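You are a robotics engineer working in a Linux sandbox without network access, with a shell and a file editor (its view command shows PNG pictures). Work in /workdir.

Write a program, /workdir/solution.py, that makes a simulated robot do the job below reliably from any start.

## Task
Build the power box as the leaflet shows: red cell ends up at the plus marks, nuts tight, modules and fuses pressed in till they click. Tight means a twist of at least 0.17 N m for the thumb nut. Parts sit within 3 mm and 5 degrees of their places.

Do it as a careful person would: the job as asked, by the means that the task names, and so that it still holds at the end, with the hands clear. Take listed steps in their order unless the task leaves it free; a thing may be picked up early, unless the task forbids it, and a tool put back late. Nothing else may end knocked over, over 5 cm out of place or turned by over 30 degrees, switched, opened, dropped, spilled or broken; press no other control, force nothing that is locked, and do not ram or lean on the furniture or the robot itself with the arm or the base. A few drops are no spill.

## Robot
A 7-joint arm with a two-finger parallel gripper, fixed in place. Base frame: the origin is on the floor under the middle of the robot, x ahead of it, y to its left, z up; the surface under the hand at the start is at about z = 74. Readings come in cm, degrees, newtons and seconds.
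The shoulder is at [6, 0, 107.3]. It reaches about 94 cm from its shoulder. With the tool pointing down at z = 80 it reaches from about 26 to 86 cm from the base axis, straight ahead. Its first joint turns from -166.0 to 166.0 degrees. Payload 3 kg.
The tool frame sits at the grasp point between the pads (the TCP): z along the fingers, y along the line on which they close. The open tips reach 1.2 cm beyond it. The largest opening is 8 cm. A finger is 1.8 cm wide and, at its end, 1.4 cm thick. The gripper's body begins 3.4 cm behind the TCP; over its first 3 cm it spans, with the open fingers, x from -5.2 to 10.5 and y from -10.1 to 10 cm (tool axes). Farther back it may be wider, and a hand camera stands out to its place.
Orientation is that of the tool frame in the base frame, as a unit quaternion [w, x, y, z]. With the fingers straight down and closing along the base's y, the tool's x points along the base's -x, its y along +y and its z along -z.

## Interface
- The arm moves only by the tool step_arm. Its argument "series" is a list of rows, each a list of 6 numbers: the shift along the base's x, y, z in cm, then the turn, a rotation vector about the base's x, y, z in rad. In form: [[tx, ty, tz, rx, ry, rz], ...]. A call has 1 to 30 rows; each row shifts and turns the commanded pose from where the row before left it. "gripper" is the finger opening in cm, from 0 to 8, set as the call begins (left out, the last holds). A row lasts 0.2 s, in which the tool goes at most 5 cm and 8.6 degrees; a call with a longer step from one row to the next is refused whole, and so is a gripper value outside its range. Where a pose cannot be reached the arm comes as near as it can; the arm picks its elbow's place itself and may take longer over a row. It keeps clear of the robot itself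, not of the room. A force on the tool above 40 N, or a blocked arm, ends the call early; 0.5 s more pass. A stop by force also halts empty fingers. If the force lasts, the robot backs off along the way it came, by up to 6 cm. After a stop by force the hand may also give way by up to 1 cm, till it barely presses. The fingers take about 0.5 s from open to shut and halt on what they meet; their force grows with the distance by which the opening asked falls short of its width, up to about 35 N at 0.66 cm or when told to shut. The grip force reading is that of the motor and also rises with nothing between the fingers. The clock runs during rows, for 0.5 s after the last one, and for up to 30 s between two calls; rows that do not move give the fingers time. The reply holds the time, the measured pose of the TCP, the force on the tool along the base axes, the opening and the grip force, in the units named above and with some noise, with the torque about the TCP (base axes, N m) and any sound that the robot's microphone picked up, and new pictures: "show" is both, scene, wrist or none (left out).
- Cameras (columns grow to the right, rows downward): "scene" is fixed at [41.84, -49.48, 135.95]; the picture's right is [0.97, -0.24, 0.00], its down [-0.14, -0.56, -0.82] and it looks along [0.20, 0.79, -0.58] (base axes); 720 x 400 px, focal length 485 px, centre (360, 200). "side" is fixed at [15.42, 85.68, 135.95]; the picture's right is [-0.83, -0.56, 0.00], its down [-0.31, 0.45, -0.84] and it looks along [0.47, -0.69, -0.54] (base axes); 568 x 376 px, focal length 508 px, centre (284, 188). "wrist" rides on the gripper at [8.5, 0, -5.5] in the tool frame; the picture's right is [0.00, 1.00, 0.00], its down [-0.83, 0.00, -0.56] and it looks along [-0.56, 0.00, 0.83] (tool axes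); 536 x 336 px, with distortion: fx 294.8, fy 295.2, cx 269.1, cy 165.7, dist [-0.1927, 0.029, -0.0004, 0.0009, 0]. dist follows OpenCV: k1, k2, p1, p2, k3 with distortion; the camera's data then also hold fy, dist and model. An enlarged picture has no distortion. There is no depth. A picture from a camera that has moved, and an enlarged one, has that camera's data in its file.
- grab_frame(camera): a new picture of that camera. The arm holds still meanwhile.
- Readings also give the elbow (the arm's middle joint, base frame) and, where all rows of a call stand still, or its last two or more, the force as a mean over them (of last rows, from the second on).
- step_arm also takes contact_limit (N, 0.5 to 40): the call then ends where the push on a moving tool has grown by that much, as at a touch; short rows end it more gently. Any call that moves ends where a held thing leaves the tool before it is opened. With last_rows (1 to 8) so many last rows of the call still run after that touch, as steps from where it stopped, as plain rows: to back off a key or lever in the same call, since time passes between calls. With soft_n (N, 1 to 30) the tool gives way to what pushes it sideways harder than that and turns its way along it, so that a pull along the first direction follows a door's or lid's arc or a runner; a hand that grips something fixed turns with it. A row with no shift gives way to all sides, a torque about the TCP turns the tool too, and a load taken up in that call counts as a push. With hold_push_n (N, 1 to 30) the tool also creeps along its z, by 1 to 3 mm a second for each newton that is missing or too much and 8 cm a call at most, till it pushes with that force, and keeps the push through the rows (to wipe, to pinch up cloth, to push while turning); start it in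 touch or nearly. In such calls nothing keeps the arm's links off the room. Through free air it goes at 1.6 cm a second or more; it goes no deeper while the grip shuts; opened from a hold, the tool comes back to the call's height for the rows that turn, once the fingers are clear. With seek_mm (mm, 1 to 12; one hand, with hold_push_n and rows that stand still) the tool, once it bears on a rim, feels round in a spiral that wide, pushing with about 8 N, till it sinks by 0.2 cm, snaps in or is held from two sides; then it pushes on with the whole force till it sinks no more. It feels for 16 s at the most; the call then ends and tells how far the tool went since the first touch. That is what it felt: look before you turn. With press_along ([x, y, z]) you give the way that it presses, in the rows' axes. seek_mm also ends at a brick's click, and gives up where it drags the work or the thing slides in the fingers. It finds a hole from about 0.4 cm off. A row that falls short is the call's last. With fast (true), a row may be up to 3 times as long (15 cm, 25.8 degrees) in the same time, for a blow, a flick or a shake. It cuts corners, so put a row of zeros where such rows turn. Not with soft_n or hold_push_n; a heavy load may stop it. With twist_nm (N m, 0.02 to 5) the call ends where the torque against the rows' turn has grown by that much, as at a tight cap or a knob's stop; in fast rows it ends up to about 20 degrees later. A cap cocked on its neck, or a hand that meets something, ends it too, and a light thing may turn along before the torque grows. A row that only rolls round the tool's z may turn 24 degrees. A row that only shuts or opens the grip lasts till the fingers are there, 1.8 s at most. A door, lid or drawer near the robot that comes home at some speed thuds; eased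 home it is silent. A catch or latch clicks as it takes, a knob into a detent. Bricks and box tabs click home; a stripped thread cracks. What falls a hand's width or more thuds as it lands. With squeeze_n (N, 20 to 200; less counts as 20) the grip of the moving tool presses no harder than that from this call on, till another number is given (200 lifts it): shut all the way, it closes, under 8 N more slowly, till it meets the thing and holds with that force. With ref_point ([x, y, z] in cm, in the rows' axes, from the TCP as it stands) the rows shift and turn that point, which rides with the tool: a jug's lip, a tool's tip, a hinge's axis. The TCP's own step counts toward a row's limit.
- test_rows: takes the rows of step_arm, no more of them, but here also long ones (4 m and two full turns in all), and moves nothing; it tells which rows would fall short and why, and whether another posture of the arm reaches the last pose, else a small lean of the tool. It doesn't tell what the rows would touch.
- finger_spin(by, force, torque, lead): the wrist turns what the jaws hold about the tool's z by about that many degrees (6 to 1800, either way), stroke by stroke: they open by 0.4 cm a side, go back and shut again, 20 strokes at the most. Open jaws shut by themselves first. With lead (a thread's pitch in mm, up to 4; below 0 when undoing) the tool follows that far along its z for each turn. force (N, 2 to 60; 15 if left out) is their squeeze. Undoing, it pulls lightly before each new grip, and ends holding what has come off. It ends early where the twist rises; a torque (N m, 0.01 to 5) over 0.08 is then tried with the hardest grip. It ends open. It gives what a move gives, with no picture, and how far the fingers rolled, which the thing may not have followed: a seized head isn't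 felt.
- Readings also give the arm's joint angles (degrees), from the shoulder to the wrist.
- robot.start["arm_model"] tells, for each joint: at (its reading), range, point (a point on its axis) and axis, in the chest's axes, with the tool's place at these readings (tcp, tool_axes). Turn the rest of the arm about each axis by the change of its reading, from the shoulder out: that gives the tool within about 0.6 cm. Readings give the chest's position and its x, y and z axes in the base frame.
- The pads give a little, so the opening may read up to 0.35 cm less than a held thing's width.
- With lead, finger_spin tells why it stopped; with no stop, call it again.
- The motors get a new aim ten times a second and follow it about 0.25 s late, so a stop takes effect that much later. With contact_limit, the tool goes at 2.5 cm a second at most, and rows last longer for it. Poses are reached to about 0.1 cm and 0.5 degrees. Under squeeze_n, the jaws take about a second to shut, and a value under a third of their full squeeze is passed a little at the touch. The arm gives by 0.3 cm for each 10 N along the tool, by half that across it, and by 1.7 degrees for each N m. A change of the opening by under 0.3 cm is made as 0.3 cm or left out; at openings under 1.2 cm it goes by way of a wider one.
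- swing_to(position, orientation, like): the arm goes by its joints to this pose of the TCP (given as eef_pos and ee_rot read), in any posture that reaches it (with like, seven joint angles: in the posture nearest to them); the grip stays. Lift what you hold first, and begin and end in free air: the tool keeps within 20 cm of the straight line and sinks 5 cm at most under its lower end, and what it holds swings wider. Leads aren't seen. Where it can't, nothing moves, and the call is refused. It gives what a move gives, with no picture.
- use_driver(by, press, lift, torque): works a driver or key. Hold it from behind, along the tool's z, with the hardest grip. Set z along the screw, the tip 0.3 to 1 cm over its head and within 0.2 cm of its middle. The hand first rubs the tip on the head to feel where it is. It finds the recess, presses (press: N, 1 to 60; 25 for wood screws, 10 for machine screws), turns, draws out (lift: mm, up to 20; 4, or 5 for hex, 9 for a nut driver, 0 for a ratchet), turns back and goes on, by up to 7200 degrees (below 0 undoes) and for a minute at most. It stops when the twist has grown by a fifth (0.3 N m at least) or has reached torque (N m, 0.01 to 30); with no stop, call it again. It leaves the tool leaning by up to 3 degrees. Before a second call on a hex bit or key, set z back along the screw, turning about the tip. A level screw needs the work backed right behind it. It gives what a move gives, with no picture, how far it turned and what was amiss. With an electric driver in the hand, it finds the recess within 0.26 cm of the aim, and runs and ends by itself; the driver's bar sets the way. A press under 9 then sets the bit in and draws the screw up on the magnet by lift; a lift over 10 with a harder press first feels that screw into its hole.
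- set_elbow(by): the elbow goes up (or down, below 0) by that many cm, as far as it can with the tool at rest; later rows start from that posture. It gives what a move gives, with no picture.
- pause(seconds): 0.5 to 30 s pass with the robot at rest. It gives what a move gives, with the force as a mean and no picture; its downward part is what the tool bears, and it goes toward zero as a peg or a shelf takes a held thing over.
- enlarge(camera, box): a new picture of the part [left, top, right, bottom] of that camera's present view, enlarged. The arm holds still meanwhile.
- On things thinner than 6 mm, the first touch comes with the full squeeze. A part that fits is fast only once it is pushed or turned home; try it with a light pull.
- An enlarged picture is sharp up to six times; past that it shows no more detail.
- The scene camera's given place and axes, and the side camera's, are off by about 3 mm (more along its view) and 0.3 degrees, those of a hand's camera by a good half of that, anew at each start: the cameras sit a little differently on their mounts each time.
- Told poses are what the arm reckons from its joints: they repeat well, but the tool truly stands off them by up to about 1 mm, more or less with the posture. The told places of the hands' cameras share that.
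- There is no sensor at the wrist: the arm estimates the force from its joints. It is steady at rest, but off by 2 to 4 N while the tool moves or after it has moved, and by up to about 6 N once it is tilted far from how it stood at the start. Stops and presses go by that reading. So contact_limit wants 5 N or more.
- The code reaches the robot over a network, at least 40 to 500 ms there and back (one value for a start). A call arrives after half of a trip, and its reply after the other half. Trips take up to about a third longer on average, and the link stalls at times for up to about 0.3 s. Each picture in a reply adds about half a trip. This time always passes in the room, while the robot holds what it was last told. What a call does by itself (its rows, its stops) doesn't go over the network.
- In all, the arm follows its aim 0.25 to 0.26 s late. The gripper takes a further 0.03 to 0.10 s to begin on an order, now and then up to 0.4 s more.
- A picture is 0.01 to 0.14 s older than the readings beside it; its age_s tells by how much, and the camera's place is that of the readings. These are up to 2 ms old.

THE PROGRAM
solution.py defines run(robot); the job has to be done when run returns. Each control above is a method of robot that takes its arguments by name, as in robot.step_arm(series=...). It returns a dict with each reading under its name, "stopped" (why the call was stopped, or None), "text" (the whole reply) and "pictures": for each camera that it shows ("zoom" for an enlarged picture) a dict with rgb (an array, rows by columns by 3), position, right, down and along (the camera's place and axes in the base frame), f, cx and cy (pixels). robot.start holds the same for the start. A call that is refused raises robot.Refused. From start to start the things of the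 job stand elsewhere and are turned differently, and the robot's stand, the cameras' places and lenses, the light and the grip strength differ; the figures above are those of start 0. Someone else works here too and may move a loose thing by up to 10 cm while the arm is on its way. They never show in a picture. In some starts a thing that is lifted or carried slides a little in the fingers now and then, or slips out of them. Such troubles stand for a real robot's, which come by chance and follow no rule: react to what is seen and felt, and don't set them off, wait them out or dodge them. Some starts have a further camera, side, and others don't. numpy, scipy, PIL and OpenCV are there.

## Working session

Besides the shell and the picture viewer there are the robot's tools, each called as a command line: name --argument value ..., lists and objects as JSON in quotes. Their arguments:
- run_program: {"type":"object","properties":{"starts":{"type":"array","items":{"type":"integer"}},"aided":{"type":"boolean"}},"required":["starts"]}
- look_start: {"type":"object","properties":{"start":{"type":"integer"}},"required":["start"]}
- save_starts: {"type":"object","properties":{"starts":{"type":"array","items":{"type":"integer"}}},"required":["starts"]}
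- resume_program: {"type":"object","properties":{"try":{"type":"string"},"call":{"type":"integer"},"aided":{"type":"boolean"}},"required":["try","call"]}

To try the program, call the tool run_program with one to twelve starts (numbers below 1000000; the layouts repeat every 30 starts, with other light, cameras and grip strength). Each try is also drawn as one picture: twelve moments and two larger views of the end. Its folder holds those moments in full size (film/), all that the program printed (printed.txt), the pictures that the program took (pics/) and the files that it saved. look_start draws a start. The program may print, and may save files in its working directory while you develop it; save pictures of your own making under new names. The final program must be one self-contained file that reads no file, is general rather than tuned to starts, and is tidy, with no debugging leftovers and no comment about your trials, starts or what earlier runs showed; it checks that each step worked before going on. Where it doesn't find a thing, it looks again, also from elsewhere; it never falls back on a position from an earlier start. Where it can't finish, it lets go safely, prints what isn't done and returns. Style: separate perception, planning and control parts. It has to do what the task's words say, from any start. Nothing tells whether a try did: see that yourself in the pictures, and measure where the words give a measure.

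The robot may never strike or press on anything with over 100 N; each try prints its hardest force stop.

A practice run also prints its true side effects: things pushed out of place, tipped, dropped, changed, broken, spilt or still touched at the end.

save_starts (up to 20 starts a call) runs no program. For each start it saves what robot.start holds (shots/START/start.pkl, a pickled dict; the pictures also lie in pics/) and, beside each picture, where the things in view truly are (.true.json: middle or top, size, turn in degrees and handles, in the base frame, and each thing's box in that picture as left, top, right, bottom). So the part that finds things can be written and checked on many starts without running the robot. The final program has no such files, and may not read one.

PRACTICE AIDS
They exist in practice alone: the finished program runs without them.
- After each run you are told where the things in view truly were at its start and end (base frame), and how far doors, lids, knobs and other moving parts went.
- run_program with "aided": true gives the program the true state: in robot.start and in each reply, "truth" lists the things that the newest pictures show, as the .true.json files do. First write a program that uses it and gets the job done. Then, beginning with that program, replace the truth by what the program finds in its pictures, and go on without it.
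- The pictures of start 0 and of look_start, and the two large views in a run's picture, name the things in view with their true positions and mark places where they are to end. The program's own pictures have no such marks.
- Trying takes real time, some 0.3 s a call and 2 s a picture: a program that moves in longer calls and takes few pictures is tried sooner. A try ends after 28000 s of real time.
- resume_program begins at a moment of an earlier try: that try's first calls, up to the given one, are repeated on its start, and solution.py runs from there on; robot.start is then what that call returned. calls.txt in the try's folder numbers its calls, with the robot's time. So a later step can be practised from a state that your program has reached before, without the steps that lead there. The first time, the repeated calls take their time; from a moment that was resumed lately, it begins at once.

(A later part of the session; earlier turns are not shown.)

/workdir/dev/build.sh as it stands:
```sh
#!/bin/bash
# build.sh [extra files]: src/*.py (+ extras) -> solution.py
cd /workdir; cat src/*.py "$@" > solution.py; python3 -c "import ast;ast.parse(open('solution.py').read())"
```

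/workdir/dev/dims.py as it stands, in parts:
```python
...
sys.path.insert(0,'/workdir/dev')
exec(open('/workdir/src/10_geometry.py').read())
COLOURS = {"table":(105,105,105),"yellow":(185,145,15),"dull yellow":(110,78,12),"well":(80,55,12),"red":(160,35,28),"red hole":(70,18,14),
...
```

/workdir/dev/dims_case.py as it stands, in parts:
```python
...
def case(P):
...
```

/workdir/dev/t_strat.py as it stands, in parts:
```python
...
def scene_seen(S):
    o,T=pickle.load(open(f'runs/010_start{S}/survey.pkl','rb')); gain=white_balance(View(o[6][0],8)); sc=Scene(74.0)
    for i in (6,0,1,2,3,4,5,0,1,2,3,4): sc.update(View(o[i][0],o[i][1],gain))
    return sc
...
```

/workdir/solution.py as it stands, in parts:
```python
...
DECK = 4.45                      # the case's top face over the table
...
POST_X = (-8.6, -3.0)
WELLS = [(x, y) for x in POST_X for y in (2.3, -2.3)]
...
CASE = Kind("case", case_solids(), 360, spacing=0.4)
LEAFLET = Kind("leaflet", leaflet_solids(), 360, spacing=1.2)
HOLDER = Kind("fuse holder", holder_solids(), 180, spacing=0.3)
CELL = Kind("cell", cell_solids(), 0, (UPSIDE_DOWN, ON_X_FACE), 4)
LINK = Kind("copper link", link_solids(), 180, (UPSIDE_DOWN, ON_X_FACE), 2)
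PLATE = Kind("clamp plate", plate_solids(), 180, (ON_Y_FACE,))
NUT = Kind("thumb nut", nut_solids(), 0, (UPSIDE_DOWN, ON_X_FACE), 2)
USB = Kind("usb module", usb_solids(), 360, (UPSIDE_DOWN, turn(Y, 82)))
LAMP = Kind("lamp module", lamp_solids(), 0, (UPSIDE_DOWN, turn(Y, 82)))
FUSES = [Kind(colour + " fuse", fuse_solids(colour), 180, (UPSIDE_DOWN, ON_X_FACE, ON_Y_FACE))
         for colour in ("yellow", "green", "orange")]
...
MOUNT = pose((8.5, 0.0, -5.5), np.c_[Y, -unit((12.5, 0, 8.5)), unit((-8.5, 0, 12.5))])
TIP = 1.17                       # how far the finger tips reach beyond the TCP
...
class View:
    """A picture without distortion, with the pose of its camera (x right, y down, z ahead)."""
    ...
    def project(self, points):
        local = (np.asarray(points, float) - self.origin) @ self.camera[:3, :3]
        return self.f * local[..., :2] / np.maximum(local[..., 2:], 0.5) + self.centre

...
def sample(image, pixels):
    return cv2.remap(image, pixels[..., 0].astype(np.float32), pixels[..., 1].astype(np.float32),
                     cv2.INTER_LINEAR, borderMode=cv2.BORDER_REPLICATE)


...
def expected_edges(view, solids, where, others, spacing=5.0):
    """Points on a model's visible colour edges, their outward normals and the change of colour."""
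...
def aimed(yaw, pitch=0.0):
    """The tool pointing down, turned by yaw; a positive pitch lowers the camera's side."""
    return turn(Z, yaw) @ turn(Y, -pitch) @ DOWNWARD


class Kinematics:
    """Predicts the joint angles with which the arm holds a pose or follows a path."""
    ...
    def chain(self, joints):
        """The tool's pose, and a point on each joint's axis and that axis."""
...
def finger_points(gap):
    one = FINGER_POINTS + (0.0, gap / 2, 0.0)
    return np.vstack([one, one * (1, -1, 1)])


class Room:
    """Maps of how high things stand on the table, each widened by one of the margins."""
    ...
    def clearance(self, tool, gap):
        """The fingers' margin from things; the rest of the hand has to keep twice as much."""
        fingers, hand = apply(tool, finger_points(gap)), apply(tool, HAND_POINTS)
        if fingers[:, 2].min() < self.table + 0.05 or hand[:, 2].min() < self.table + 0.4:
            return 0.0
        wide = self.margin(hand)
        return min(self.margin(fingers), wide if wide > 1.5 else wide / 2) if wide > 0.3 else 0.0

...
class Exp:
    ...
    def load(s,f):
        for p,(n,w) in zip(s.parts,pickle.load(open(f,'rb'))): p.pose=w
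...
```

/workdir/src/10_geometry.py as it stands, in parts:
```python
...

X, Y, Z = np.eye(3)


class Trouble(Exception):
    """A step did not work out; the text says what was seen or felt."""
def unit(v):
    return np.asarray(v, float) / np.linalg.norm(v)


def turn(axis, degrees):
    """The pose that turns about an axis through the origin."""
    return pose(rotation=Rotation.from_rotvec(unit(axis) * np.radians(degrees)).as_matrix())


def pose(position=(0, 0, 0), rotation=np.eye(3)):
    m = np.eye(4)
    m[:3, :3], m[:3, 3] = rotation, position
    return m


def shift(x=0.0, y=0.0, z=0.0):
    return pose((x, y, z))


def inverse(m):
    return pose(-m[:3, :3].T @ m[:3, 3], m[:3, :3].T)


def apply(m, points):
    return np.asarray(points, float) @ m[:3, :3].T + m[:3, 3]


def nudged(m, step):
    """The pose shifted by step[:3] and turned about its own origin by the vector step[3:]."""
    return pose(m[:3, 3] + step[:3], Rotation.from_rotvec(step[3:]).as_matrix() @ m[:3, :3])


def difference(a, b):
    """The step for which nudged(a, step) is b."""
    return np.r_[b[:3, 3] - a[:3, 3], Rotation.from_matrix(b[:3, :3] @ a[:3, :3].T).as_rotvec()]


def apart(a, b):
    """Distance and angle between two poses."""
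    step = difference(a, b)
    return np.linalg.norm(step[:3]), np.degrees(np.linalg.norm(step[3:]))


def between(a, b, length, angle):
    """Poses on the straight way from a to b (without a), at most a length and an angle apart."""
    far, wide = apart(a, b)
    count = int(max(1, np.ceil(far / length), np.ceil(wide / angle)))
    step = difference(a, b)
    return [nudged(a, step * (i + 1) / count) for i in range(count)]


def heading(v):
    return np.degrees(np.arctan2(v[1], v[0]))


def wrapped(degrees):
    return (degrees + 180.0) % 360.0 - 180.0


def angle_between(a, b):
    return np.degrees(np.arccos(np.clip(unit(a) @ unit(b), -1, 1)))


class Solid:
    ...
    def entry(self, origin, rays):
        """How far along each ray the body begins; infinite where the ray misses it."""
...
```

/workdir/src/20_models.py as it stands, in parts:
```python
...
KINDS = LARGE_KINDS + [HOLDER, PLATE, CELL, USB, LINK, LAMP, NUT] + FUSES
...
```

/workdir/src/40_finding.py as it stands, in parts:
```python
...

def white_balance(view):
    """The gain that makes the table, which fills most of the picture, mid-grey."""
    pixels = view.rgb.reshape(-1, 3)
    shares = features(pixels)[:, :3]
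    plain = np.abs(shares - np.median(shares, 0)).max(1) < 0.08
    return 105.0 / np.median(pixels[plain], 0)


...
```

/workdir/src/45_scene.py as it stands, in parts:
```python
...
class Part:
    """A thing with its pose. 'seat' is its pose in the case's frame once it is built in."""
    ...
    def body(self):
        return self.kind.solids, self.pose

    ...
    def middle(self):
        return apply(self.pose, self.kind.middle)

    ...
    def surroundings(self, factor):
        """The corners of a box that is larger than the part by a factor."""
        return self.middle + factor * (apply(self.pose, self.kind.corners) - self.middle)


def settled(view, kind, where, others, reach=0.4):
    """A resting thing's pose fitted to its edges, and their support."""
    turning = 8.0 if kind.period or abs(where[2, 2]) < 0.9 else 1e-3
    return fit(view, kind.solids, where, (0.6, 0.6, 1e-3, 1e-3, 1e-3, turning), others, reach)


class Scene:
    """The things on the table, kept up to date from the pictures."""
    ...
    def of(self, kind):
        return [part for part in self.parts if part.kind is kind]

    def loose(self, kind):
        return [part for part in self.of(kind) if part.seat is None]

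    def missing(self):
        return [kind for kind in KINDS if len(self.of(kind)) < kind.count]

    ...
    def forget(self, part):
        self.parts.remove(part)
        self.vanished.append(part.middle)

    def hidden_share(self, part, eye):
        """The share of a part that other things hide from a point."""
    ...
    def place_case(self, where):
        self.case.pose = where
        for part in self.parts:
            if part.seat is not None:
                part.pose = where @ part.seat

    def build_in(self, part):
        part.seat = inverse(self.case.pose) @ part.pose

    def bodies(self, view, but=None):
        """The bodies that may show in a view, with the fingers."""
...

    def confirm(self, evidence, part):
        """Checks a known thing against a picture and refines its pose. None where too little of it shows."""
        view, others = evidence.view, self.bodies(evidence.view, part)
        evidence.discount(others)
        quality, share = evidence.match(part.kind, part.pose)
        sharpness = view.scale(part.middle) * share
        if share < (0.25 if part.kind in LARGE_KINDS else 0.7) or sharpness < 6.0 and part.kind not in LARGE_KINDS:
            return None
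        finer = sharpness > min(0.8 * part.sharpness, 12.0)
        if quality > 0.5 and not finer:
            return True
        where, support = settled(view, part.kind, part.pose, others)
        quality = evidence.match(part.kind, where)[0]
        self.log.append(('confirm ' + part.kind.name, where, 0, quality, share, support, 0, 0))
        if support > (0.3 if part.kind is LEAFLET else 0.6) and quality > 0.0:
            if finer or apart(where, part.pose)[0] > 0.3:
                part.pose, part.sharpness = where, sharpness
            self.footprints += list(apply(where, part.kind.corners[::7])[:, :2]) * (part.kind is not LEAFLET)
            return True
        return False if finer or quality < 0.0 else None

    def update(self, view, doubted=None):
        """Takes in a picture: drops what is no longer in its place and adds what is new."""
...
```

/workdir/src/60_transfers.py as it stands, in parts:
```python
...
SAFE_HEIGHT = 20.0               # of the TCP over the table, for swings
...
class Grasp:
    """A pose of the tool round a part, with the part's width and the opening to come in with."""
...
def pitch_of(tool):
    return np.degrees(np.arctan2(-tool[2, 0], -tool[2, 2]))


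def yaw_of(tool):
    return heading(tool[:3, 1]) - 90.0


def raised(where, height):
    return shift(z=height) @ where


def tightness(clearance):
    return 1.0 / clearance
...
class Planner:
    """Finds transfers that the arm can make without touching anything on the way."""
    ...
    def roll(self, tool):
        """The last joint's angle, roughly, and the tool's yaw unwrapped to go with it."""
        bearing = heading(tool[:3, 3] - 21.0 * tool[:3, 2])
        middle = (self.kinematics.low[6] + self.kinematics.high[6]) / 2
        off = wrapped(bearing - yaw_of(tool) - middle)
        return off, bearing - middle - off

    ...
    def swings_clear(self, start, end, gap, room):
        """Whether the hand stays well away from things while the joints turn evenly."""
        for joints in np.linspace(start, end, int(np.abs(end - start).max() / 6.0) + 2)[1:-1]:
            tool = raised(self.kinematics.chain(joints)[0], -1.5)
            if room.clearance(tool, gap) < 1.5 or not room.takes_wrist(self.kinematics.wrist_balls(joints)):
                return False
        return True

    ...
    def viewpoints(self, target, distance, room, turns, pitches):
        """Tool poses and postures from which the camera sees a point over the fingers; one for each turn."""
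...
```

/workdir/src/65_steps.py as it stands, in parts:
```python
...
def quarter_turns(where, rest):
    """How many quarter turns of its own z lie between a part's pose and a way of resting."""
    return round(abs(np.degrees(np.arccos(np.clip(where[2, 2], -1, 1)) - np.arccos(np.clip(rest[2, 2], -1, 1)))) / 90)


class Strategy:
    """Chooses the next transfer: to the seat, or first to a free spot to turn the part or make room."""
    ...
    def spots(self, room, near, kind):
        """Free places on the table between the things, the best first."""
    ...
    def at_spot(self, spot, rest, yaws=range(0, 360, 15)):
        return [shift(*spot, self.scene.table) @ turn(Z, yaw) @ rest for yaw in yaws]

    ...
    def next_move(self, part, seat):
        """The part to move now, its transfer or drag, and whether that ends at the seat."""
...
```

```bash
cd /workdir && cat > src/47_checks.py <<'E'


# ======================================================================================
# Perception: close looks at the work
# ======================================================================================

def plus_wells(views, case):
    """For each post, the well beside it whose mark is the red plus."""
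    grid = np.mgrid[-0.4:0.4:5j, -0.4:0.4:5j].reshape(2, -1).T

    def redness(view, x, y):
        pixels = view.project(apply(case, np.c_[grid + (x, y), np.full(len(grid), DECK)]))
        red, green, _ = sample(view.rgb, pixels[None])[0].T
        return np.mean((red - green) / (red + green + 1.0))

    sides = [np.median([redness(view, x, 5.1) - redness(view, x, -5.1) for view in views]) for x in POST_X]
    return [(x, y) for x, y in WELLS if y * sides[POST_X.index(x)] > 0]


def held_pose(view, kind, expected, tool, others):
    """The pose of a part between the fingers, where it may have slid and turned; and its edges' support."""
    axes = tool[:3, :3]
    best = fit(view, kind.solids, expected, (0.1, 0.03, 0.04, 0.3, 1.0, 0.5), others, 0.3, axes)
    LOG.append(('tight', best))
    if best[1] < 0.85:
        guesses = [nudged(tool, np.r_[axes @ (x, 0, z), axes @ (0, np.radians(angle), 0)]) @ inverse(tool) @ expected
                   for x, z, angle in ((0, 0, 0), (0.3, 0.3, 0), (-0.3, 0.3, 0), (0, 0.2, 6), (0, 0.2, -6))]
        slid = max((fit(view, kind.solids, guess, (0.3, 0.03, 0.2, 0.3, 5.0, 0.5), others, 0.4, axes) for guess in guesses),
                   key=lambda result: result[1])
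        LOG.append(('slid', slid))
        if slid[1] > best[1] + 0.1:
            best = slid
    return best


def seated_pose(view, kind, place, heights, others):
    """The pose of a part that is in its place but may stand proud or be turned; and its edges' support."""
    freedom = (0.05, 0.05, 0.5, 0.5, 0.5, 5.0 if kind.period else 1e-3)
    return max((fit(view, kind.solids, raised(place, height), freedom, others, 0.3) for height in heights),
               key=lambda result: result[1])
E
python3 - <<'E'
s=open('/workdir/src/60_transfers.py').read()
r='''def raised(where, height):
    return shift(z=height) @ where


'''
s=s.replace(r,'')
open('/workdir/src/60_transfers.py','w').write(s)
s=open('/workdir/src/10_geometry.py').read()
s=s.replace("def inverse(m):",r+"def inverse(m):")
s=s.replace("X, Y, Z = np.eye(3)\n","X, Y, Z = np.eye(3)\nLOG = []\n")
open('/workdir/src/10_geometry.py','w').write(s)
s=open('/workdir/src/40_finding.py').read()
s=s.replace('''def white_balance(view):
    """The gain that makes the table, which fills most of the picture, mid-grey."""
    pixels = view.rgb.reshape(-1, 3)''','''def white_balance(rgb):
    """The gain that makes the table, which fills most of the picture, mid-grey."""
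    pixels = np.asarray(rgb, np.float32).reshape(-1, 3)''')
open('/workdir/src/40_finding.py','w').write(s)
s=open('/workdir/src/45_scene.py').read()
s=s.replace('''    def confirm(self''','''    def refit_case(self, view):
        """Corrects the case's pose from a close view; says whether it is still there."""
        where, support = fit(view, CASE.solids, self.case.pose, (0.15, 0.15, 1e-3, 1e-3, 1e-3, 0.4), self.bodies(view, self.case), 0.3)
        LOG.append(('case', (where, support)))
        if support > 0.5:
            self.place_case(where)
        return support > 0.5

    def confirm(self''')
open('/workdir/src/45_scene.py','w').write(s)
E
sed -i 's/white_balance(View(o\[6\]\[0\],8))/white_balance(o[6][0]["rgb"])/' dev/t_det.py dev/t_strat.py
cat > src/70_arm.py <<'E'


# ======================================================================================
# Control: the arm, the gripper and the wrist camera
# ======================================================================================

STILL = [0.0] * 6


class Arm:
    """Drives the robot and keeps its latest readings. Moves start from the measured pose."""

    def __init__(self, robot):
        self.robot = robot
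        self.kinematics = Kinematics(robot.start["arm_model"], np.array(robot.start["chest position"]))
        self.lens = robot.start["pictures"]["wrist"]
        self.frame = np.array(self.lens["rgb"].shape[1::-1])
        self.gain, self.mounting, self.clicks = None, np.eye(4), 0
        self.read(robot.start)

    def read(self, reply):
        w, x, y, z = reply["ee_rot"]
        self.tool = pose(reply["eef_pos"], Rotation.from_quat([x, y, z, w]).as_matrix())
        self.joints = np.array(reply["joint angles"], float)
        self.gap, self.force = reply["finger_gap"], np.array(reply["ft_force"], float)
        self.stopped, self.text = reply["stopped"], reply["text"]
        self.clicks += any(line.startswith("heard") and ("snap" in line or "click" in line) for line in self.text.splitlines())

    def steps(self, rows, **options):
        """Runs rows of shifts and turns; says whether they all ran."""
        for first in range(0, len(rows), 30):
            self.read(self.robot.step_arm(series=[[float(v) for v in row] for row in rows[first:first + 30]], **options))
            if self.stopped:
                return False
        return True

    def follow(self, path, **options):
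        """Goes through poses, in straight rows from each to the next."""
        poses = [self.tool]
        for goal in path:
            poses += between(poses[-1], goal, 4.5, 8.2)
        return self.steps([difference(a, b) for a, b in zip(poses, poses[1:])], **options)

    def move(self, goal, length=4.0, **options):
        return self.follow(between(self.tool, goal, length, 7.5), **options)

    def lower(self, goal, length, limit, slack, **options):
        """Moves to a pose till the tool bears on something; says whether it came within 'slack' of it.

        The force reading wanders, so a stop is believed only when a second try gets no farther.
        """
        left = np.inf
        while not self.move(goal, length, contact_limit=limit, **options) and apart(self.tool, goal)[0] > slack:
            before, left = left, apart(self.tool, goal)[0]
            if left > before - 0.3:
                break
        return apart(self.tool, goal)[0] <= slack

    def swing(self, goal, joints):
        x, y, z, w = Rotation.from_matrix(goal[:3, :3]).as_quat().tolist()
        self.read(self.robot.swing_to(position=goal[:3, 3].tolist(), orientation=[w, x, y, z], like=joints.tolist()))
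        if apart(self.tool, goal)[0] > 1.0:
            raise Trouble("the arm did not get to where it was sent")

    def grip(self, opening):
        self.steps([STILL] * (2 + int(abs(opening - self.gap) > 1.5)), gripper=float(np.clip(opening, 0.0, 8.0)))

    def spin(self, degrees, torque):
        """Screws down what the jaws hold; says whether the twist rose to the torque."""
        self.read(self.robot.finger_spin(by=degrees, force=15, torque=torque, lead=1.0))
        if "hold nothing" in self.text:
            raise Trouble("the nut is not between the fingers")
        return "rose to the torque" in self.text

    def lens_pixels(self, points):
        """Where points fall in the wrist camera's own, distorted picture."""
        local = apply(inverse(self.tool @ MOUNT @ self.mounting), points)
        flat = np.clip(local[:, :2] / np.maximum(local[:, 2:], 0.5), -1.3, 1.3)
        squared = (flat ** 2).sum(1, keepdims=True)
        k1, k2 = self.lens["dist"][:2]
        return self.lens["f"] * flat * (1 + k1 * squared + k2 * squared ** 2) + (self.lens["cx"], self.lens["cy"])

    def picture(self, centre, width):
        """An enlarged wrist picture, 'width' pixels of the camera's own wide."""
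        size = np.clip(width, self.frame[0] / 6, self.frame[0]) * self.frame / self.frame[0]
        low = np.clip(np.asarray(centre) - size / 2, 0, self.frame - size)
        picture = self.robot.enlarge(camera="wrist", box=[int(v) for v in np.r_[low, low + size]])["pictures"]["zoom"]
        if self.gain is None:
            self.gain = white_balance(picture["rgb"])
        return View(picture, self.gap, self.gain, self.mounting)

    def picture_of(self, points):
        """The most enlarged wrist picture that holds these points."""
        pixels = np.clip(self.lens_pixels(np.asarray(points, float)), 0, self.frame)
        low, high = pixels.min(0), pixels.max(0)
        return self.picture((low + high) / 2, ((high - low + 6) * self.frame[0] / self.frame).max())

    def picture_ahead(self):
        """All that the wrist camera sees over the finger tips."""
        rows = self.lens_pixels(apply(self.tool, [(0.9, 0.0, TIP)]))[0, 1]
        return self.picture((self.frame[0] / 2, rows / 2), rows * self.frame[0] / self.frame[1])
E
cat > src/75_lookout.py <<'E'


# ======================================================================================
# Control: getting about and looking round
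# ======================================================================================

class Lookout:
    """Takes the hand from place to place, high over the things, and keeps the scene up to date."""

    TURNS = (0, 50, -50, 100, -100, 25, -25, 75, -75)
    PITCHES = (-15, -5, 5, 15, 25, 35)

    def __init__(self, arm, planner, scene):
        self.arm, self.planner, self.scene = arm, planner, scene
        self.not_found = []

    def rise(self):
        left = self.scene.table + SAFE_HEIGHT - self.arm.tool[2, 3]
        if left > 0.5:
            self.arm.move(raised(self.arm.tool, left))

    def travel(self, goal, joints, gap=None):
        """Goes up, swings over to above a pose, and comes down to it gently. 'joints' is a posture near it."""
        arm, room = self.arm, Room(self.scene.parts, self.scene.table)
        above = raised(goal, max(0.0, self.scene.table + SAFE_HEIGHT - goal[2, 3]))
        track = arm.kinematics.follow(between(arm.kinematics.chain(joints)[0], above, 3.0, 7.0), joints)
        if track is None:
            raise Trouble("the arm cannot come down there from above")
        self.rise()
        if not self.planner.swings_clear(arm.joints, track[-1], arm.gap, room):
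            for end in (arm.tool, above):
                drawn_in = pose(np.r_[52.0 * unit(end[:2, 3]), self.scene.table + 34.0], aimed(yaw_of(end))[:3, :3])
                posture = arm.kinematics.posture(drawn_in)
                if posture is not None:
                    arm.swing(drawn_in, posture)
        arm.swing(above, track[-1])
        if gap is not None and not arm.lower(goal, 2.0, 12, 0.5, gripper=float(gap)):
            raise Trouble("the hand met something on its way down")

    def face(self, point, distance, first=0, part=None):
        """Turns the camera on a point, from the side from which a part there shows best."""
        room, found = Room(self.scene.parts, self.scene.table), []
        turns = np.roll(self.TURNS, -first)
        for tool, joints in self.planner.viewpoints(point, distance, room, turns, self.PITCHES):
            found.append((self.scene.hidden_share(part, (tool @ MOUNT)[:3, 3]) if part else 0.0, tool, joints))
            if found[-1][0] < 0.08:
                break
        if found:
            self.travel(*min(found, key=lambda entry: round(entry[0], 1))[1:])
        return bool(found)

    def look_at(self, point, distance, first=0, part=None):
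        if self.face(point, distance, first, part):
            self.scene.update(self.arm.picture_ahead())

    def examine(self, part, first):
        """Looks at a part and all round it; says whether it was found, near where it was."""
        self.look_at(part.middle, 26.0, first, part)
        if part in self.scene.parts and part.kind in [USB, NUT] + FUSES:
            self.scene.update(self.arm.picture_of(part.surroundings(2.2)), doubted=part)
        near = [p for p in self.scene.loose(part.kind) if np.linalg.norm(p.middle - part.middle) < 5.0]
        return min(near, key=lambda p: np.linalg.norm(p.middle - part.middle)) if near else None

    def find_case(self):
        for y, first in itertools.product((10.0, 45.0, -30.0), (0, 1)):
            if self.face(np.array([68.0, y, self.scene.table]), 50.0, first):
                self.scene.update(self.arm.picture(self.arm.frame / 2, self.arm.frame[0]))
            if self.scene.of(CASE) and self.scene.of(LEAFLET):
                break
        if not self.scene.of(CASE):
            raise Trouble("the case is nowhere to be seen")

    def calibrate(self):
        """Finds how the camera sits on the hand and how high the table is; returns the plus wells."""
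        arm, scene, pads, views = self.arm, self.scene, [], []
        arm.grip(2.0)
        for first in (0, 3, 4):
            if self.face(scene.case.middle - 1.3 * Z, 30.0, first):
                views.append(arm.picture_of(apply(scene.case.pose, CASE.body[1].vertices * (1.1, 1.15, 1.0))))
                if len(pads) < 2:
                    pads.append((arm.picture_of(apply(arm.tool, [(1.2, y, z) for y in (-3.2, 3.2) for z in (-0.8, 1.6)])), arm.gap))
        if not views:
            raise Trouble("the case is out of reach")
        start = settled(views[0], CASE, scene.case.pose, scene.bodies(views[0], scene.case), 0.8)[0]
        arm.mounting, case, support = calibrate(pads, [(view, scene.bodies(view, scene.case)) for view in views], start)
        LOG.append(('calibrated', (case, support)))
        for part in scene.parts:
            part.pose = raised(part.pose, case[2, 3] - scene.table)
        scene.table = case[2, 3]
        scene.place_case(case)
        return plus_wells(views, case)

    def search(self, needed):
        """Looks for the missing things: first where any vanished, then all over the table, then from other sides."""
        scene = self.scene
        tiles = [np.array([x, scene.case.middle[1] + y, scene.table]) for x, y in
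                 ((76, 0), (76, 33), (48, 33), (48, 0), (48, -33), (76, -33))]
        looks = [(point, 36.0, 0) for point in scene.vanished[::-1][:2]] + [(tile, 41.0, 0) for tile in tiles]
        looks += [(point, 30.0, side) for point in scene.vanished[::-1][:2] for side in (3, 4)]
        looks += [(tile + (3.0 * side, 9.0 * side, 0), 36.0, 1 + (side < 0)) for side in (1, -1) for tile in tiles]
        for point, distance, first in looks:
            if all(kind in self.not_found and kind not in needed for kind in scene.missing()):
                break
            self.look_at(point, distance, first)
        scene.vanished, self.not_found = [], scene.missing()
        if CASE in self.not_found:
            self.find_case()
E
cat > src/80_hand.py <<'E'


# ======================================================================================
# Control: handling the parts
# ======================================================================================

NUT_TORQUE = 0.35                # N m; twice what counts as tight
MOST_PUSH = 34.0                 # N


class Hand:
    """Picks parts up, sets them down, and fits them into the case."""

    def __init__(self, arm, planner, scene, lookout):
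        self.arm, self.planner, self.scene, self.lookout = arm, planner, scene, lookout
        self.part, self.hold, self.width = None, None, 0.0

    def room(self, part):
        return Room([p for p in self.scene.parts if p is not part], self.scene.table)

    def approach(self, part, tool, joints, gap):
        """Hovers over a part and checks its pose; returns the tool's pose corrected to it."""
        arm, planned = self.arm, part.pose
        hover = raised(tool @ shift(z=-3.0), 3.0)
        if self.room(None).clearance(hover, gap) < 0.5:
            hover = raised(tool, 6.0)
        self.lookout.travel(hover, joints, gap)
        self.scene.update(arm.picture_of(part.surroundings(1.7)))
        goal = part.pose @ inverse(planned) @ tool
        far, wide = apart(tool, goal)
        if part not in self.scene.parts or far > 0.7 or wide > 10.0:
            raise Trouble(f"the {part.kind.name} is not where it was")
        return goal

    def pick(self, part, transfer):
        arm, grasp = self.arm, transfer.grasp
        goal = self.approach(part, grasp.tool, transfer.joints, grasp.opening)
        if not (arm.lower(raised(goal, 2.5), 1.0, 10, 0.5) and arm.lower(goal, 0.5, 8, 0.25)):
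            raise Trouble(f"the fingers met something beside the {part.kind.name}")
        arm.grip(0.0)
        if not -0.5 < arm.gap - grasp.width < 0.2:
            arm.grip(grasp.opening)
            self.scene.forget(part)
            raise Trouble(f"the fingers did not close on the {part.kind.name} as they should")
        self.part, self.width = part, arm.gap
        self.hold = pose(grasp.hold[:3, 3], grasp.hold[:3, :3]) @ shift(*difference(goal, arm.tool)[:3] @ goal[:3, :3] * (1, 0, 1))

    def check_grip(self):
        """Keeps the held part's pose up to date, or gives the part up for lost."""
        part = self.part
        if "left the tool" in self.arm.text or self.arm.gap < self.width - 0.45:
            self.scene.forget(part)
            self.scene.vanished.append(np.r_[self.arm.tool[:2, 3], self.scene.table + 2.0])
            self.part = None
            raise Trouble(f"the {part.kind.name} slipped out of the fingers")
        part.pose = self.arm.tool @ inverse(self.hold)

    def carry(self, path):
        level = max(p[2, 3] for p in path)
        across = max(i for i, p in enumerate(path) if p[2, 3] > level - 0.01) + 1
        done = self.arm.follow(path[:across])
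        self.check_grip()
        if done and level > path[-1][2, 3] + 0.05:
            self.arm.lower(path[-1], 1.0, 12, 0.4)
            self.check_grip()
        if apart(self.arm.tool, path[-1])[0] > 0.8:
            raise Trouble(f"the {self.part.kind.name} was stopped on its way")

    def measure_hold(self, also=()):
        """Sees how the part sits in the fingers; returns the picture, which holds the other points too."""
        part = self.part
        view = self.arm.picture_of(np.vstack([part.surroundings(1.25), *also]))
        part.pose, support = held_pose(view, part.kind, part.pose, self.arm.tool, self.scene.bodies(view, part))
        self.hold = inverse(part.pose) @ self.arm.tool
        return view

    def release(self):
        self.arm.grip(self.arm.gap + 0.7)
        self.part = None

    def set_down(self, target):
        arm, part = self.arm, self.part
        self.measure_hold()
        goal = target @ self.hold
        lowest = apply(goal, finger_points(arm.gap))[:, 2].min() - self.scene.table
        goal = raised(goal, max(0.0, 0.05 - lowest))
        arm.move(raised(goal, 0.9))
        touched = arm.lower(raised(goal, -0.4), 0.12, 5, 0.75)
        self.check_grip()
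        if not touched:
            raise Trouble(f"the {part.kind.name} met something above the table")
        self.release()
        part.pose, part.sharpness = target, 0.0
        arm.move(raised(arm.tool, 3.0), 1.0)

    def put_aside(self, strategy):
        """Sets the held part down on a free spot."""
        arm, part = self.arm, self.part
        self.lookout.rise()
        self.check_grip()
        rest = min((rest @ turn(Z, roll) for rest in part.kind.rests for roll in range(0, 360, 15)),
                   key=lambda rest: angle_between(rest[2, :3], part.pose[2, :3]))
        room, grasp = self.room(part), Grasp(arm.tool, self.hold, self.width, self.width, joints=arm.joints)
        for spot in strategy.spots(room, part.middle, part.kind):
            transfer = self.planner.transfer(part.kind, [grasp], strategy.at_spot(spot, rest), room, Strategy.STAGING_RISE, 75.0)
            if transfer:
                self.carry(transfer.path)
                return self.set_down(transfer.target)
        raise Trouble(f"there is no room to set the {part.kind.name} down")

    def drag(self, part, drag):
        """Slides a part over the table under the shut finger tips."""
        arm = self.arm
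        goal = self.approach(part, drag.tool, drag.joints, 0.0)
        arm.lower(raised(goal, 0.7), 1.0, 8, 0.3)
        arm.lower(raised(goal, -0.4), 0.12, 5, 0.75)
        if abs(arm.tool[2, 3] - goal[2, 3]) > 0.35:
            raise Trouble(f"the finger tips did not find the top of the {part.kind.name}")
        arm.move(shift(*drag.step) @ arm.tool, 0.5, hold_push_n=6, press_along=[0, 0, -1])
        part.pose, part.sharpness = shift(*drag.step) @ part.pose, 0.0
        arm.move(raised(arm.tool, 3.0), 1.0)

    def ease_in(self, goal, seat):
        """Lowers the held part into its seat, feeling for the way in where it catches."""
        arm, slack = self.arm, 0.3
        limit = 5 if seat.kind is NUT else 10
        arm.follow(between(raised(goal, arm.tool[2, 3] - goal[2, 3] - 0.1), raised(goal, -0.15), 0.25, 7.0), contact_limit=limit)
        for feel in (False, True, False, True):
            self.check_grip()
            if arm.tool[2, 3] < goal[2, 3] + slack:
                break
            if feel:
                arm.steps([STILL] * 3, hold_push_n=8, seek_mm=4, press_along=[0, 0, -1])
            else:
                arm.move(raised(arm.tool, goal[2, 3] - 0.15 - arm.tool[2, 3]), 0.25, contact_limit=limit + 2)
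        self.check_grip()
        return arm.tool[2, 3] < goal[2, 3] + slack

    def insert(self, seat, local):
        """Brings the held part from above its seat to a pose in the case's frame."""
        arm, scene, part = self.arm, self.scene, self.part
        for _ in range(2):
            around = apply(scene.case.pose, [(local[0, 3] + x, local[1, 3] + y, DECK) for x in (-4, 4) for y in (-4, 4)])
            if not scene.refit_case(self.measure_hold([around])):
                raise Trouble("the case is not where it was")
            goal = scene.case.pose @ local @ self.hold
            if self.ease_in(goal, seat):
                return
            arm.move(raised(arm.tool, goal[2, 3] + seat.rise - arm.tool[2, 3]), 0.5)
            self.check_grip()
        raise Trouble(f"{seat.name} does not go in")

    def inspect(self, part, seat, place):
        """How far a part stands proud of its place in the case's frame, and how far it is turned."""
        arm, scene = self.arm, self.scene
        arm.move(raised(arm.tool, max(0.0, part.middle[2] + 6.5 - arm.tool[2, 3])))
        around = apply(scene.case.pose, [(place[0, 3] + x, place[1, 3] + y, DECK) for x in (-3, 3) for y in (-3, 3)])
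        view = arm.picture_of(np.vstack([part.surroundings(1.4), around]))
        scene.refit_case(view)
        where, support = seated_pose(view, part.kind, scene.case.pose @ place, {0.0, seat.proud}, scene.bodies(view, part))
        LOG.append(('seated', (where, support)))
        if support < 0.4:
            scene.forget(part)
            raise Trouble(f"{seat.name} is not in its place")
        part.pose = where
        scene.build_in(part)
        error = difference(scene.case.pose @ place, where)
        return error[2], abs(np.degrees(error[5]))

    def press(self, part, place, most):
        """Presses a part down with the shut finger tips; returns how far it then stands proud."""
        arm, kind = self.arm, part.kind
        top = apply(self.scene.case.pose @ place, kind.corners)
        top = np.r_[(top.min(0) + top.max(0))[:2] / 2, top[:, 2].max()]
        touch = self.planner.touch(top, self.room(part))
        if touch is None:
            raise Trouble(f"the hand cannot press on the {kind.name}")
        self.lookout.travel(raised(touch.tool, 2.2), touch.joints, 0.0)
        idle, clicks = arm.force, arm.clicks
        arm.move(raised(touch.tool, -0.4), 0.15, contact_limit=6)
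        for _ in range(24):
            push, proud = arm.force - idle, arm.tool[2, 3] - touch.tool[2, 3]
            if push[2] > most or proud < -0.5 or proud < 0.15 and push[2] > (12.0 if arm.clicks > clicks else min(most, 28.0)):
                break
            arm.steps([np.r_[0.008 * push[:2], -0.22, 0, 0, 0]])
        proud = arm.tool[2, 3] - touch.tool[2, 3]
        LOG.append(('pressed', (proud, push, arm.clicks - clicks)))
        arm.move(raised(arm.tool, 4.5))
        return proud

    def screw_down(self):
        """Spins the held nut down its post till it is tight."""
        self.part = None
        return any(self.arm.spin(900, NUT_TORQUE) for _ in range(5))

    def fit(self, seat, local):
        """Fits the held part from above its seat, lets go, and makes sure that it is home."""
        scene, part = self.scene, self.part
        place = raised(local, -seat.proud)
        self.insert(seat, local)
        tight = self.screw_down() if part.kind is NUT else self.release()
        part.pose = scene.case.pose @ place
        scene.build_in(part)
        try:
            self.drive_home(part, seat, place, tight)
        except Trouble:
            part.seat = None
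            raise
        part.pose = scene.case.pose @ place
        scene.build_in(part)

    def drive_home(self, part, seat, place, tight):
        proud, turned = (seat.proud, 0.0) if part.kind in FUSES else self.inspect(part, seat, place)
        if turned > 3.5:
            raise Trouble(f"{seat.name} is turned by {turned:.0f} degrees")
        if part.kind is NUT:
            if not tight or proud > 0.35:
                raise Trouble(f"{seat.name} did not run down its post")
        elif part.kind in [USB, LAMP] + FUSES:
            if not any(abs(self.press(part, place, MOST_PUSH)) < 0.25 for _ in range(2)):
                raise Trouble(f"{seat.name} does not click home")
        elif proud > 0.3 and abs(self.press(part, place, 15.0)) > 0.3:
            raise Trouble(f"{seat.name} does not go down")
E
cat > src/90_job.py <<'E'


# ======================================================================================
# The job
# ======================================================================================

TABLE_HEIGHT = 74.0              # roughly; the calibration refines it


class Job:
    """Works through the leaflet's steps; after a setback it looks again and goes on."""

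    def __init__(self, robot):
        self.troubles = (Trouble, robot.Refused)
        self.arm, self.scene = Arm(robot), Scene(TABLE_HEIGHT)
        planner = Planner(self.arm.kinematics)
        self.strategy, self.lookout = Strategy(planner, self.scene), Lookout(self.arm, planner, self.scene)
        self.hand = Hand(self.arm, planner, self.scene, self.lookout)
        self.steps = build_steps(WELLS)

    def choose(self, seats, setbacks):
        """A loose part and an empty seat for it: the easiest pair, or another one after a setback."""
        pairs = [(part, seat) for seat in seats for part in self.scene.loose(seat.kind)]
        if not pairs:
            raise Trouble("a part is nowhere to be seen")
        pairs.sort(key=lambda pair: (quarter_turns(pair[0].pose, pair[1].rest), np.linalg.norm(pair[0].middle - self.scene.case.middle)))
        pairs = [pair for pair in pairs if quarter_turns(pair[0].pose, pair[1].rest) < 2] or pairs
        return pairs[setbacks // 2 % len(pairs)]

    def make_move(self, seats, setbacks):
        """Moves one part: into its seat, or a step nearer to it."""
        self.lookout.search([seat.kind for seat in seats])
        part, seat = self.choose(seats, setbacks)
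        part = self.lookout.examine(part, setbacks)
        if part is None or not self.scene.of(CASE):
            raise Trouble(f"{seat.name} is not where it was")
        part, move, home = self.strategy.next_move(part, seat)
        if isinstance(move, Drag):
            return self.hand.drag(part, move)
        local = inverse(self.scene.case.pose) @ move.target
        self.hand.pick(part, move)
        self.hand.carry(move.path)
        if not home:
            return self.hand.set_down(move.target)
        self.hand.fit(seat, local)
        seats.remove(seat)
        print("in place:", seat.name)

    def recover(self):
        """Empties the hand and takes it up."""
        for _ in range(3):
            try:
                if self.hand.part:
                    self.hand.put_aside(self.strategy)
                return self.lookout.rise()
            except self.troubles as trouble:
                print("setback:", trouble)

    def take_step(self, seats):
        setbacks = 0
        for _ in range(10 + 8 * len(seats)):
            if not seats:
                break
            empty = len(seats)
            try:
                self.make_move(seats, setbacks)
            except self.troubles as trouble:
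                print("setback:", trouble)
                setbacks += 1
                self.recover()
            setbacks *= len(seats) == empty
        if seats:
            raise Trouble("gave up on " + seats[0].name)

    def build(self):
        self.lookout.find_case()
        self.steps = build_steps(self.lookout.calibrate())
        for seats in self.steps:
            self.take_step(seats)


def run(robot):
    job = Job(robot)
    try:
        job.build()
    except job.troubles as trouble:
        print("stopping:", trouble)
    job.recover()
    left = [seat.name for seats in job.steps for seat in seats]
    print("not done: " + ", ".join(left) if left else "the power box is built")
E
cat > dev/x_log.py <<'E'


# ---- dev only: logging against the truth ----
import pickle, time, os, traceback, builtins
KN={'power box case':CASE,'battery cell':CELL,'copper link':LINK,'clamp plate':PLATE,'thumb nut':NUT,'usb module':USB,'lamp module':LAMP,'fuse holder':HOLDER,**{f.name:f for f in FUSES}}
class D: truth=[]; pics=[]; job=None; calls=0; t0=time.time(); last={}; time=0
def f2(v,n=2): return np.round(np.array(v,float),n).tolist()
def say(*a): print(f'[{D.calls} {D.time:.0f}s]',*a)
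def true_of(kind,mid):
    T=[t for t in D.truth if KN.get(t['name']) is kind]
    return min(T,key=lambda t:np.linalg.norm(t['centre']-mid)) if T else None
def err(kind,where,axes=np.eye(3)):
    mid=apply(where,kind.middle); t=true_of(kind,mid)
    if not t: return ''
    dy=wrapped(t['yaw']-heading(where[:3,0])) if kind.period and abs(where[2,2])>.9 else 0
    if kind.period==180: dy=wrapped(2*dy)/2
    return f"true-est {f2((t['centre']-mid)@axes)} tilt {t['tilt']}/{angle_between(where[:3,2],Z):.0f} dyaw {dy:.0f}"
def wrap(cls,name,before=None,after=None):
    f=getattr(cls,name)
    def g(self,*a,**k):
        LOG.clear()
        if before: before(self,*a,**k)
        r=f(self,*a,**k)
        if after: after(self,r,*a,**k)
        return r
    setattr(cls,name,g)
def snap(view,tag,parts=None):
    sc=D.job.scene; im=np.clip(view.rgb*1.3,0,255).astype(np.uint8)
    for part in parts or sc.parts:
        p=expected_edges(view,part.kind.solids,part.pose,sc.bodies(view,part),6.0)[0]
        for q in view.project(apply(part.pose,p)): cv2.circle(im,tuple((q*16).round().astype(int)),8,(255,0,255),-1,cv2.LINE_AA,4)
    cv2.imwrite(f'v{D.calls:04d}_{tag}.jpg',im[:,:,::-1],[1,88])
def a_update(sc,r,view,doubted=None):
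    new=[p for p in sc.parts if p not in D.before]; gone=[p for p in D.before if p not in sc.parts]
    if (new or gone) and not (doubted and len(new)==len(gone)==1 and apart(new[0].pose,gone[0].pose)[0]<.3 and new[0].kind is gone[0].kind):
        say(' scene +',[(p.kind.name,f2(p.middle,0)) for p in new],'-',[(p.kind.name,f2(p.middle,0)) for p in gone]); snap(view,'scene')
        for l in sc.log:
            if any(l[0].endswith(p.kind.name) for p in gone): say('      ',l[0],f2(l[1][:3,3],1),round(l[1][2,2]),f2(l[2:]))
    D.view=view
wrap(Scene,'update',lambda sc,*a,**k:setattr(D,'before',list(sc.parts)),a_update)
wrap(Lookout,'calibrate',None,lambda s,r:say('calibrated',r,'table',round(s.scene.table,2),f2(difference(np.eye(4),s.arm.mounting)*(1,1,1,57,57,57)),'sup',round(LOG[-1][1][1],2),err(CASE,s.scene.case.pose)))
def a_next(s,r,part,seat):
    q,m,home=r
    if isinstance(m,Drag): say('PLAN drag',q.kind.name,f2(q.middle,1),f2(m.step,1),'pitch',round(pitch_of(m.tool)))
    else: say('PLAN',q.kind.name,f2(q.middle,1),'HOME' if home else f'stage {f2(m.target[:2,3],0)}',f'yaw {yaw_of(m.grasp.tool):.0f}>{yaw_of(m.path[-1]):.0f} pitch {pitch_of(m.grasp.tool):.0f}>{pitch_of(m.path[-1]):.0f} w {m.grasp.width} open {m.grasp.opening} level {max(p[2,3] for p in m.path)-74:.0f}',err(q.kind,q.pose))
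wrap(Strategy,'next_move',None,a_next)
wrap(Hand,'approach',None,lambda s,r,part,tool,*a:say(' hover corr',f2(apart(r,tool)),[f2(l[3:6]) for l in s.scene.log if l[0]=='confirm '+part.kind.name],err(part.kind,part.pose)))
wrap(Hand,'pick',None,lambda s,r,*a:say(' gap',s.arm.gap,f2(s.arm.force,1)))
def a_hold(s,view,*a):
    ax=s.arm.tool[:3,:3]; say(' hold: nominal',err(s.part.kind,D.exp,ax))
    for tag,(w,sup) in LOG:
        d=difference(D.exp,w); say('   ',tag,f2((apply(w,s.part.kind.middle)-apply(D.exp,s.part.kind.middle))@ax),f2(np.degrees(d[3:]@ax),1),'sup',round(sup,2),err(s.part.kind,w,ax))
    snap(view,'hold',[s.part,s.scene.case]); pickle.dump((D.pics[-1],D.exp,s.part.kind.name,s.arm.tool,s.arm.gain,s.arm.mounting,[(p.kind.name,p.pose) for p in s.scene.parts if p is not s.part]),open(f'hold{D.calls:04d}.pkl','wb'))
wrap(Hand,'measure_hold',lambda s,*a:setattr(D,'exp',s.part.pose),a_hold)
wrap(Scene,'refit_case',lambda s,v:setattr(D,'c0',s.case.pose),lambda s,r,v:(say('   case',f2(difference(D.c0,LOG[-1][1][0])[[0,1,5]]*(1,1,57)),'sup',round(LOG[-1][1][1],2),err(CASE,s.case.pose)),setattr(D,'view',v)))
wrap(Hand,'ease_in',lambda s,*a:setattr(D,'c1',D.calls),lambda s,r,goal,seat:say(' ease_in',r,'calls',D.calls-D.c1,f2(difference(goal,s.arm.tool)[:3]),f2(s.arm.force,1)))
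wrap(Hand,'inspect',None,lambda s,r,part,*a:(say(' inspect',f2(r),'sup',round(LOG[-1][1][1],2),err(part.kind,part.pose)),snap(D.view,'seated',[part,s.scene.case])))
wrap(Hand,'press',None,lambda s,r,*a:say(' press',round(r,2),f2(LOG[-1][1][1],1),'clicks',LOG[-1][1][2]))
wrap(Arm,'spin',None,lambda s,r,*a:say(' spin',r,[l for l in s.text.splitlines() if l.startswith(('fingers r','stopped','heard'))],f2(s.tool[:3,3]),f2(s.force,1)))
def b_move(job,seats,setbacks):
    sc=job.scene
    pickle.dump(dict(parts=[(p.kind.name,p.pose,p.seat,p.sharpness) for p in sc.parts],table=sc.table,foot=sc.footprints,van=sc.vanished,gain=job.arm.gain,mount=job.arm.mounting,
        left=[[(s.name,s.place) for s in st] for st in job.steps],plus=D.plus,calls=D.calls),open(f'state{D.calls:04d}.pkl','wb'))
wrap(Job,'make_move',b_move)
_bs=build_steps
def build_steps(p): D.plus=p; return _bs(p)
_init=Job.__init__
def init(self,robot): D.job=self; _init(self,robot)
Job.__init__=init
_run=run
def instrument(robot):
    for name in ('step_arm','swing_to','enlarge','finger_spin','pause','set_elbow'):
        def g(_f=getattr(robot,name),_n=name,**kw):
            D.calls+=1; r=_f(**kw); D.time=r.get('time',D.time)
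            if _n=='enlarge':
                D.truth=r.get('truth') or []; D.pics=[(r['pictures']['zoom'],D.job.arm.gap,D.truth)]
            else:
                for l in r['text'].splitlines():
                    if l.startswith('heard') or l.startswith('stopped') and 'as much as was asked' not in l and _n!='finger_spin': say('   !',l[:150])
            return r
        setattr(robot,name,g)
def run(robot):
    instrument(robot); t=time.process_time()
    if RESUME:
        st=pickle.load(open(RESUME,'rb')); s0=pickle.load(open('/workdir/shots/0/start.pkl','rb'))
        s0.update({k:v for k,v in robot.start.items() if k!='pictures'}); robot.start=s0; D.calls=st['calls']
        def build(job):
            sc=job.scene; sc.table,sc.footprints,sc.vanished=st['table'],st['foot'],st['van']; job.arm.gain,job.arm.mounting=st['gain'],st['mount']
            for n,w,seat,sh in st['parts']:
                p=sc.case if n=='case' else Part([k for k in KINDS if k.name==n][0],w); p.pose,p.seat,p.sharpness=w,seat,sh; sc.parts.append(p)
            job.steps=[[s for s in a if any(n==s.name and np.allclose(w,s.place) for n,w in b)] for a,b in zip(build_steps(st['plus']),st['left'])]
            if 'experiment' in globals(): return experiment(job)
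            for seats in job.steps: job.take_step(seats)
        Job.build=build
    try: _run(robot)
    except Exception: print(traceback.format_exc())
    say('END real',round(time.time()-D.t0),'cpu',round(time.process_time()-t))
RESUME=None
E
dev/build.sh dev/x_log.py && python3 -c "exec(open('solution.py').read())"
```

```text
(no output)
```

run_program --starts '[0]' --aided true

```text
start 0: the program ran to its end; ended at 1219 s after 525 calls; force stops 1, the hardest at 40 N; side effects: none; picture: runs/027_start0/film.png
truly, at the start (base frame, cm): power box case middle [65.7, 19.0, 79.8], turned -82.0 degrees; battery cell middle [62.2, 41.0, 77.5], turned 30.0 degrees; battery cell middle [70.8, 37.7, 75.6], turned -121.0 degrees; battery cell middle [66.1, 51.3, 75.6], turned -97.0 degrees; battery cell middle [73.3, 44.7, 77.5], turned 29.0 degrees; copper link middle [69.1, 56.4, 74.6], turned 90.0 degrees; copper link middle [50.7, 42.0, 74.6], turned 27.0 degrees; clamp plate middle [50.3, 11.5, 74.5], turned 15.0 degrees; thumb nut middle [50.6, 33.8, 74.8], turned 94.0 degrees; thumb nut middle [51.4, 22.8, 74.8], turned -38.0 degrees; yellow fuse middle [56.0, -5.2, 76.1], turned -103.0 degrees; green fuse middle [72.7, -8.0, 74.4], turned 147.0 degrees; orange fuse middle [65.3, -2.1, 74.4], turned -91.0 degrees; usb module middle [80.7, -4.1, 76.0], turned 99.0 degrees; lamp module middle [81.9, 8.4, 76.0], turned -37.0 degrees; fuse holder middle [56.0, -5.2, 75.1], turned -103.0 degrees
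truly, at the end (base frame, cm): power box case middle [65.5, 19.0, 79.8], turned -81.0 degrees; battery cell middle [62.0, 27.1, 79.0], turned 23.0 degrees; battery cell middle [66.5, 27.7, 79.0], turned -25.0 degrees; battery cell middle [62.8, 21.6, 79.0], turned -173.0 degrees; battery cell middle [67.4, 22.3, 79.0], turned 98.0 degrees; copper link middle [65.1, 22.0, 83.1], turned 98.0 degrees; copper link middle [64.2, 27.4, 83.1], turned 99.0 degrees; clamp plate middle [64.6, 24.7, 84.3], turned 99.0 degrees; thumb nut middle [65.1, 21.9, 85.6], turned 91.0 degrees; thumb nut middle [64.2, 27.5, 85.6], turned 140.0 degrees; yellow fuse middle [62.5, 15.7, 78.2], turned -82.0 degrees; green fuse middle [71.9, -10.0, 75.7], turned -64.0 degrees; orange fuse middle [63.6, 8.7, 78.2], turned -81.0 degrees; usb module middle [69.1, 15.8, 77.5], turned -81.0 degrees; lamp module middle [69.9, 10.4, 77.5], turned -28.0 degrees; fuse holder middle [56.0, -5.2, 75.1], turned -103.0 degrees
[('green fuse', [72.0, -10.0, 76.0])] - []
[510 1202s]  scene + [] - [('green fuse', [72.0, -10.0, 76.0])]
[510 1202s]        green fuse [71.9, -9.9, 77.3] -1 [3.46, 0.7, 1.0, 0.46, 0.0, -0.0]
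[510 1202s]        green fuse [71.8, -10.2, 73.9] 1 [2.53, 0.72, 1.0, 0.43, 0.0, -0.0]
[510 1202s]        green fuse [69.6, -11.2, 75.4] 0 [2.52, 0.83, 1.0, 0.4, -0.05, 0.0]
[510 1202s]        green fuse [69.5, -11.2, 75.4] 0 [2.39, 0.79, 1.0, 0.35, -0.05, 0.0]
[510 1202s]        green fuse [74.0, -9.1, 75.4] 0 [2.35, 0.81, 1.0, 0.36, 0.07, -0.0]
setback: the green fuse is not where it was
[512 1205s]  scene + [('green fuse', [72.0, -10.0, 76.0])] - []
[515 1208s]  scene + [] - [('green fuse', [72.0, -10.0, 76.0])]
[515 1208s]        green fuse [71.9, -9.9, 77.3] -1 [2.71, 0.54, 1.0, 0.49, 0.0, -0.0]
[515 1208s]        green fuse [71.8, -9.8, 73.9] 1 [2.0, 0.55, 1.0, 0.19, 0.0, 0.0]
[515 1208s]        green fuse [74.3, -8.6, 75.4] 0 [2.14, 0.7, 1.0, 0.46, 0.03, -0.0]
[515 1208s]        green fuse [70.1, -10.6, 75.4] 0 [1.95, 0.64, 1.0, 0.44, 0.06, -0.0]
[515 1208s]        green fuse [69.4, -10.9, 75.4] 0 [1.93, 0.63, 1.0, 0.43, -0.06, 0.01]
setback: the green fuse is not where it was
[517 1211s]  scene + [('green fuse', [72.0, -10.0, 76.0])] - []
[520 1213s]  scene + [] - [('green fuse', [72.0, -10.0, 76.0])]
[520 1213s]        green fuse [71.9, -9.9, 77.3] -1 [3.25, 0.68, 1.0, 0.52, 0.0, -0.0]
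[520 1213s]        green fuse [71.6, -9.9, 73.9] 1 [2.81, 0.84, 1.0, 0.42, 0.0, -0.0]
[520 1213s]        green fuse [70.0, -10.9, 75.4] 0 [2.64, 0.9, 1.0, 0.38, 0.03, -0.0]
[520 1213s]        green fuse [74.0, -9.0, 75.4] 0 [2.61, 0.93, 1.0, 0.42, 0.07, -0.0]
setback: the green fuse is not where it was
[522 1215s]  scene + [('green fuse', [72.0, -10.0, 76.0])] - []
[525 1218s]  scene + [] - [('green fuse', [72.0, -10.0, 76.0])]
[525 1218s]        green fuse [71.9, -9.9, 77.3] -1 [3.22, 0.7, 1.0, 0.49, 0.01, -0.0]
[525 1218s]        green fuse [71.7, -10.1, 73.9] 1 [2.58, 0.8, 1.0, 0.43, 0.0, -0.0]
[525 1218s]        green fuse [69.9, -10.7, 75.4] 0 [2.76, 0.96, 1.0, 0.41, 0.03, -0.0]
[525 1218s]        green fuse [69.7, -10.8, 75.4] 0 [2.74, 0.96, 1.0, 0.35, -0.02, -0.0]
[525 1218s]        green fuse [74.0, -9.0, 75.4] 0 [2.6, 0.98, 1.0, 0.38, 0.06, -0.0]
[525 1218s]        green fuse [73.9, -8.8, 75.4] 0 [2.48, 0.94, 1.0, 0.45, 0.06, -0.0]
setback: the green fuse is not where it was
stopping: gave up on the green fuse
not done: the green fuse
[525 1218s] END real 1257 cpu 79
```

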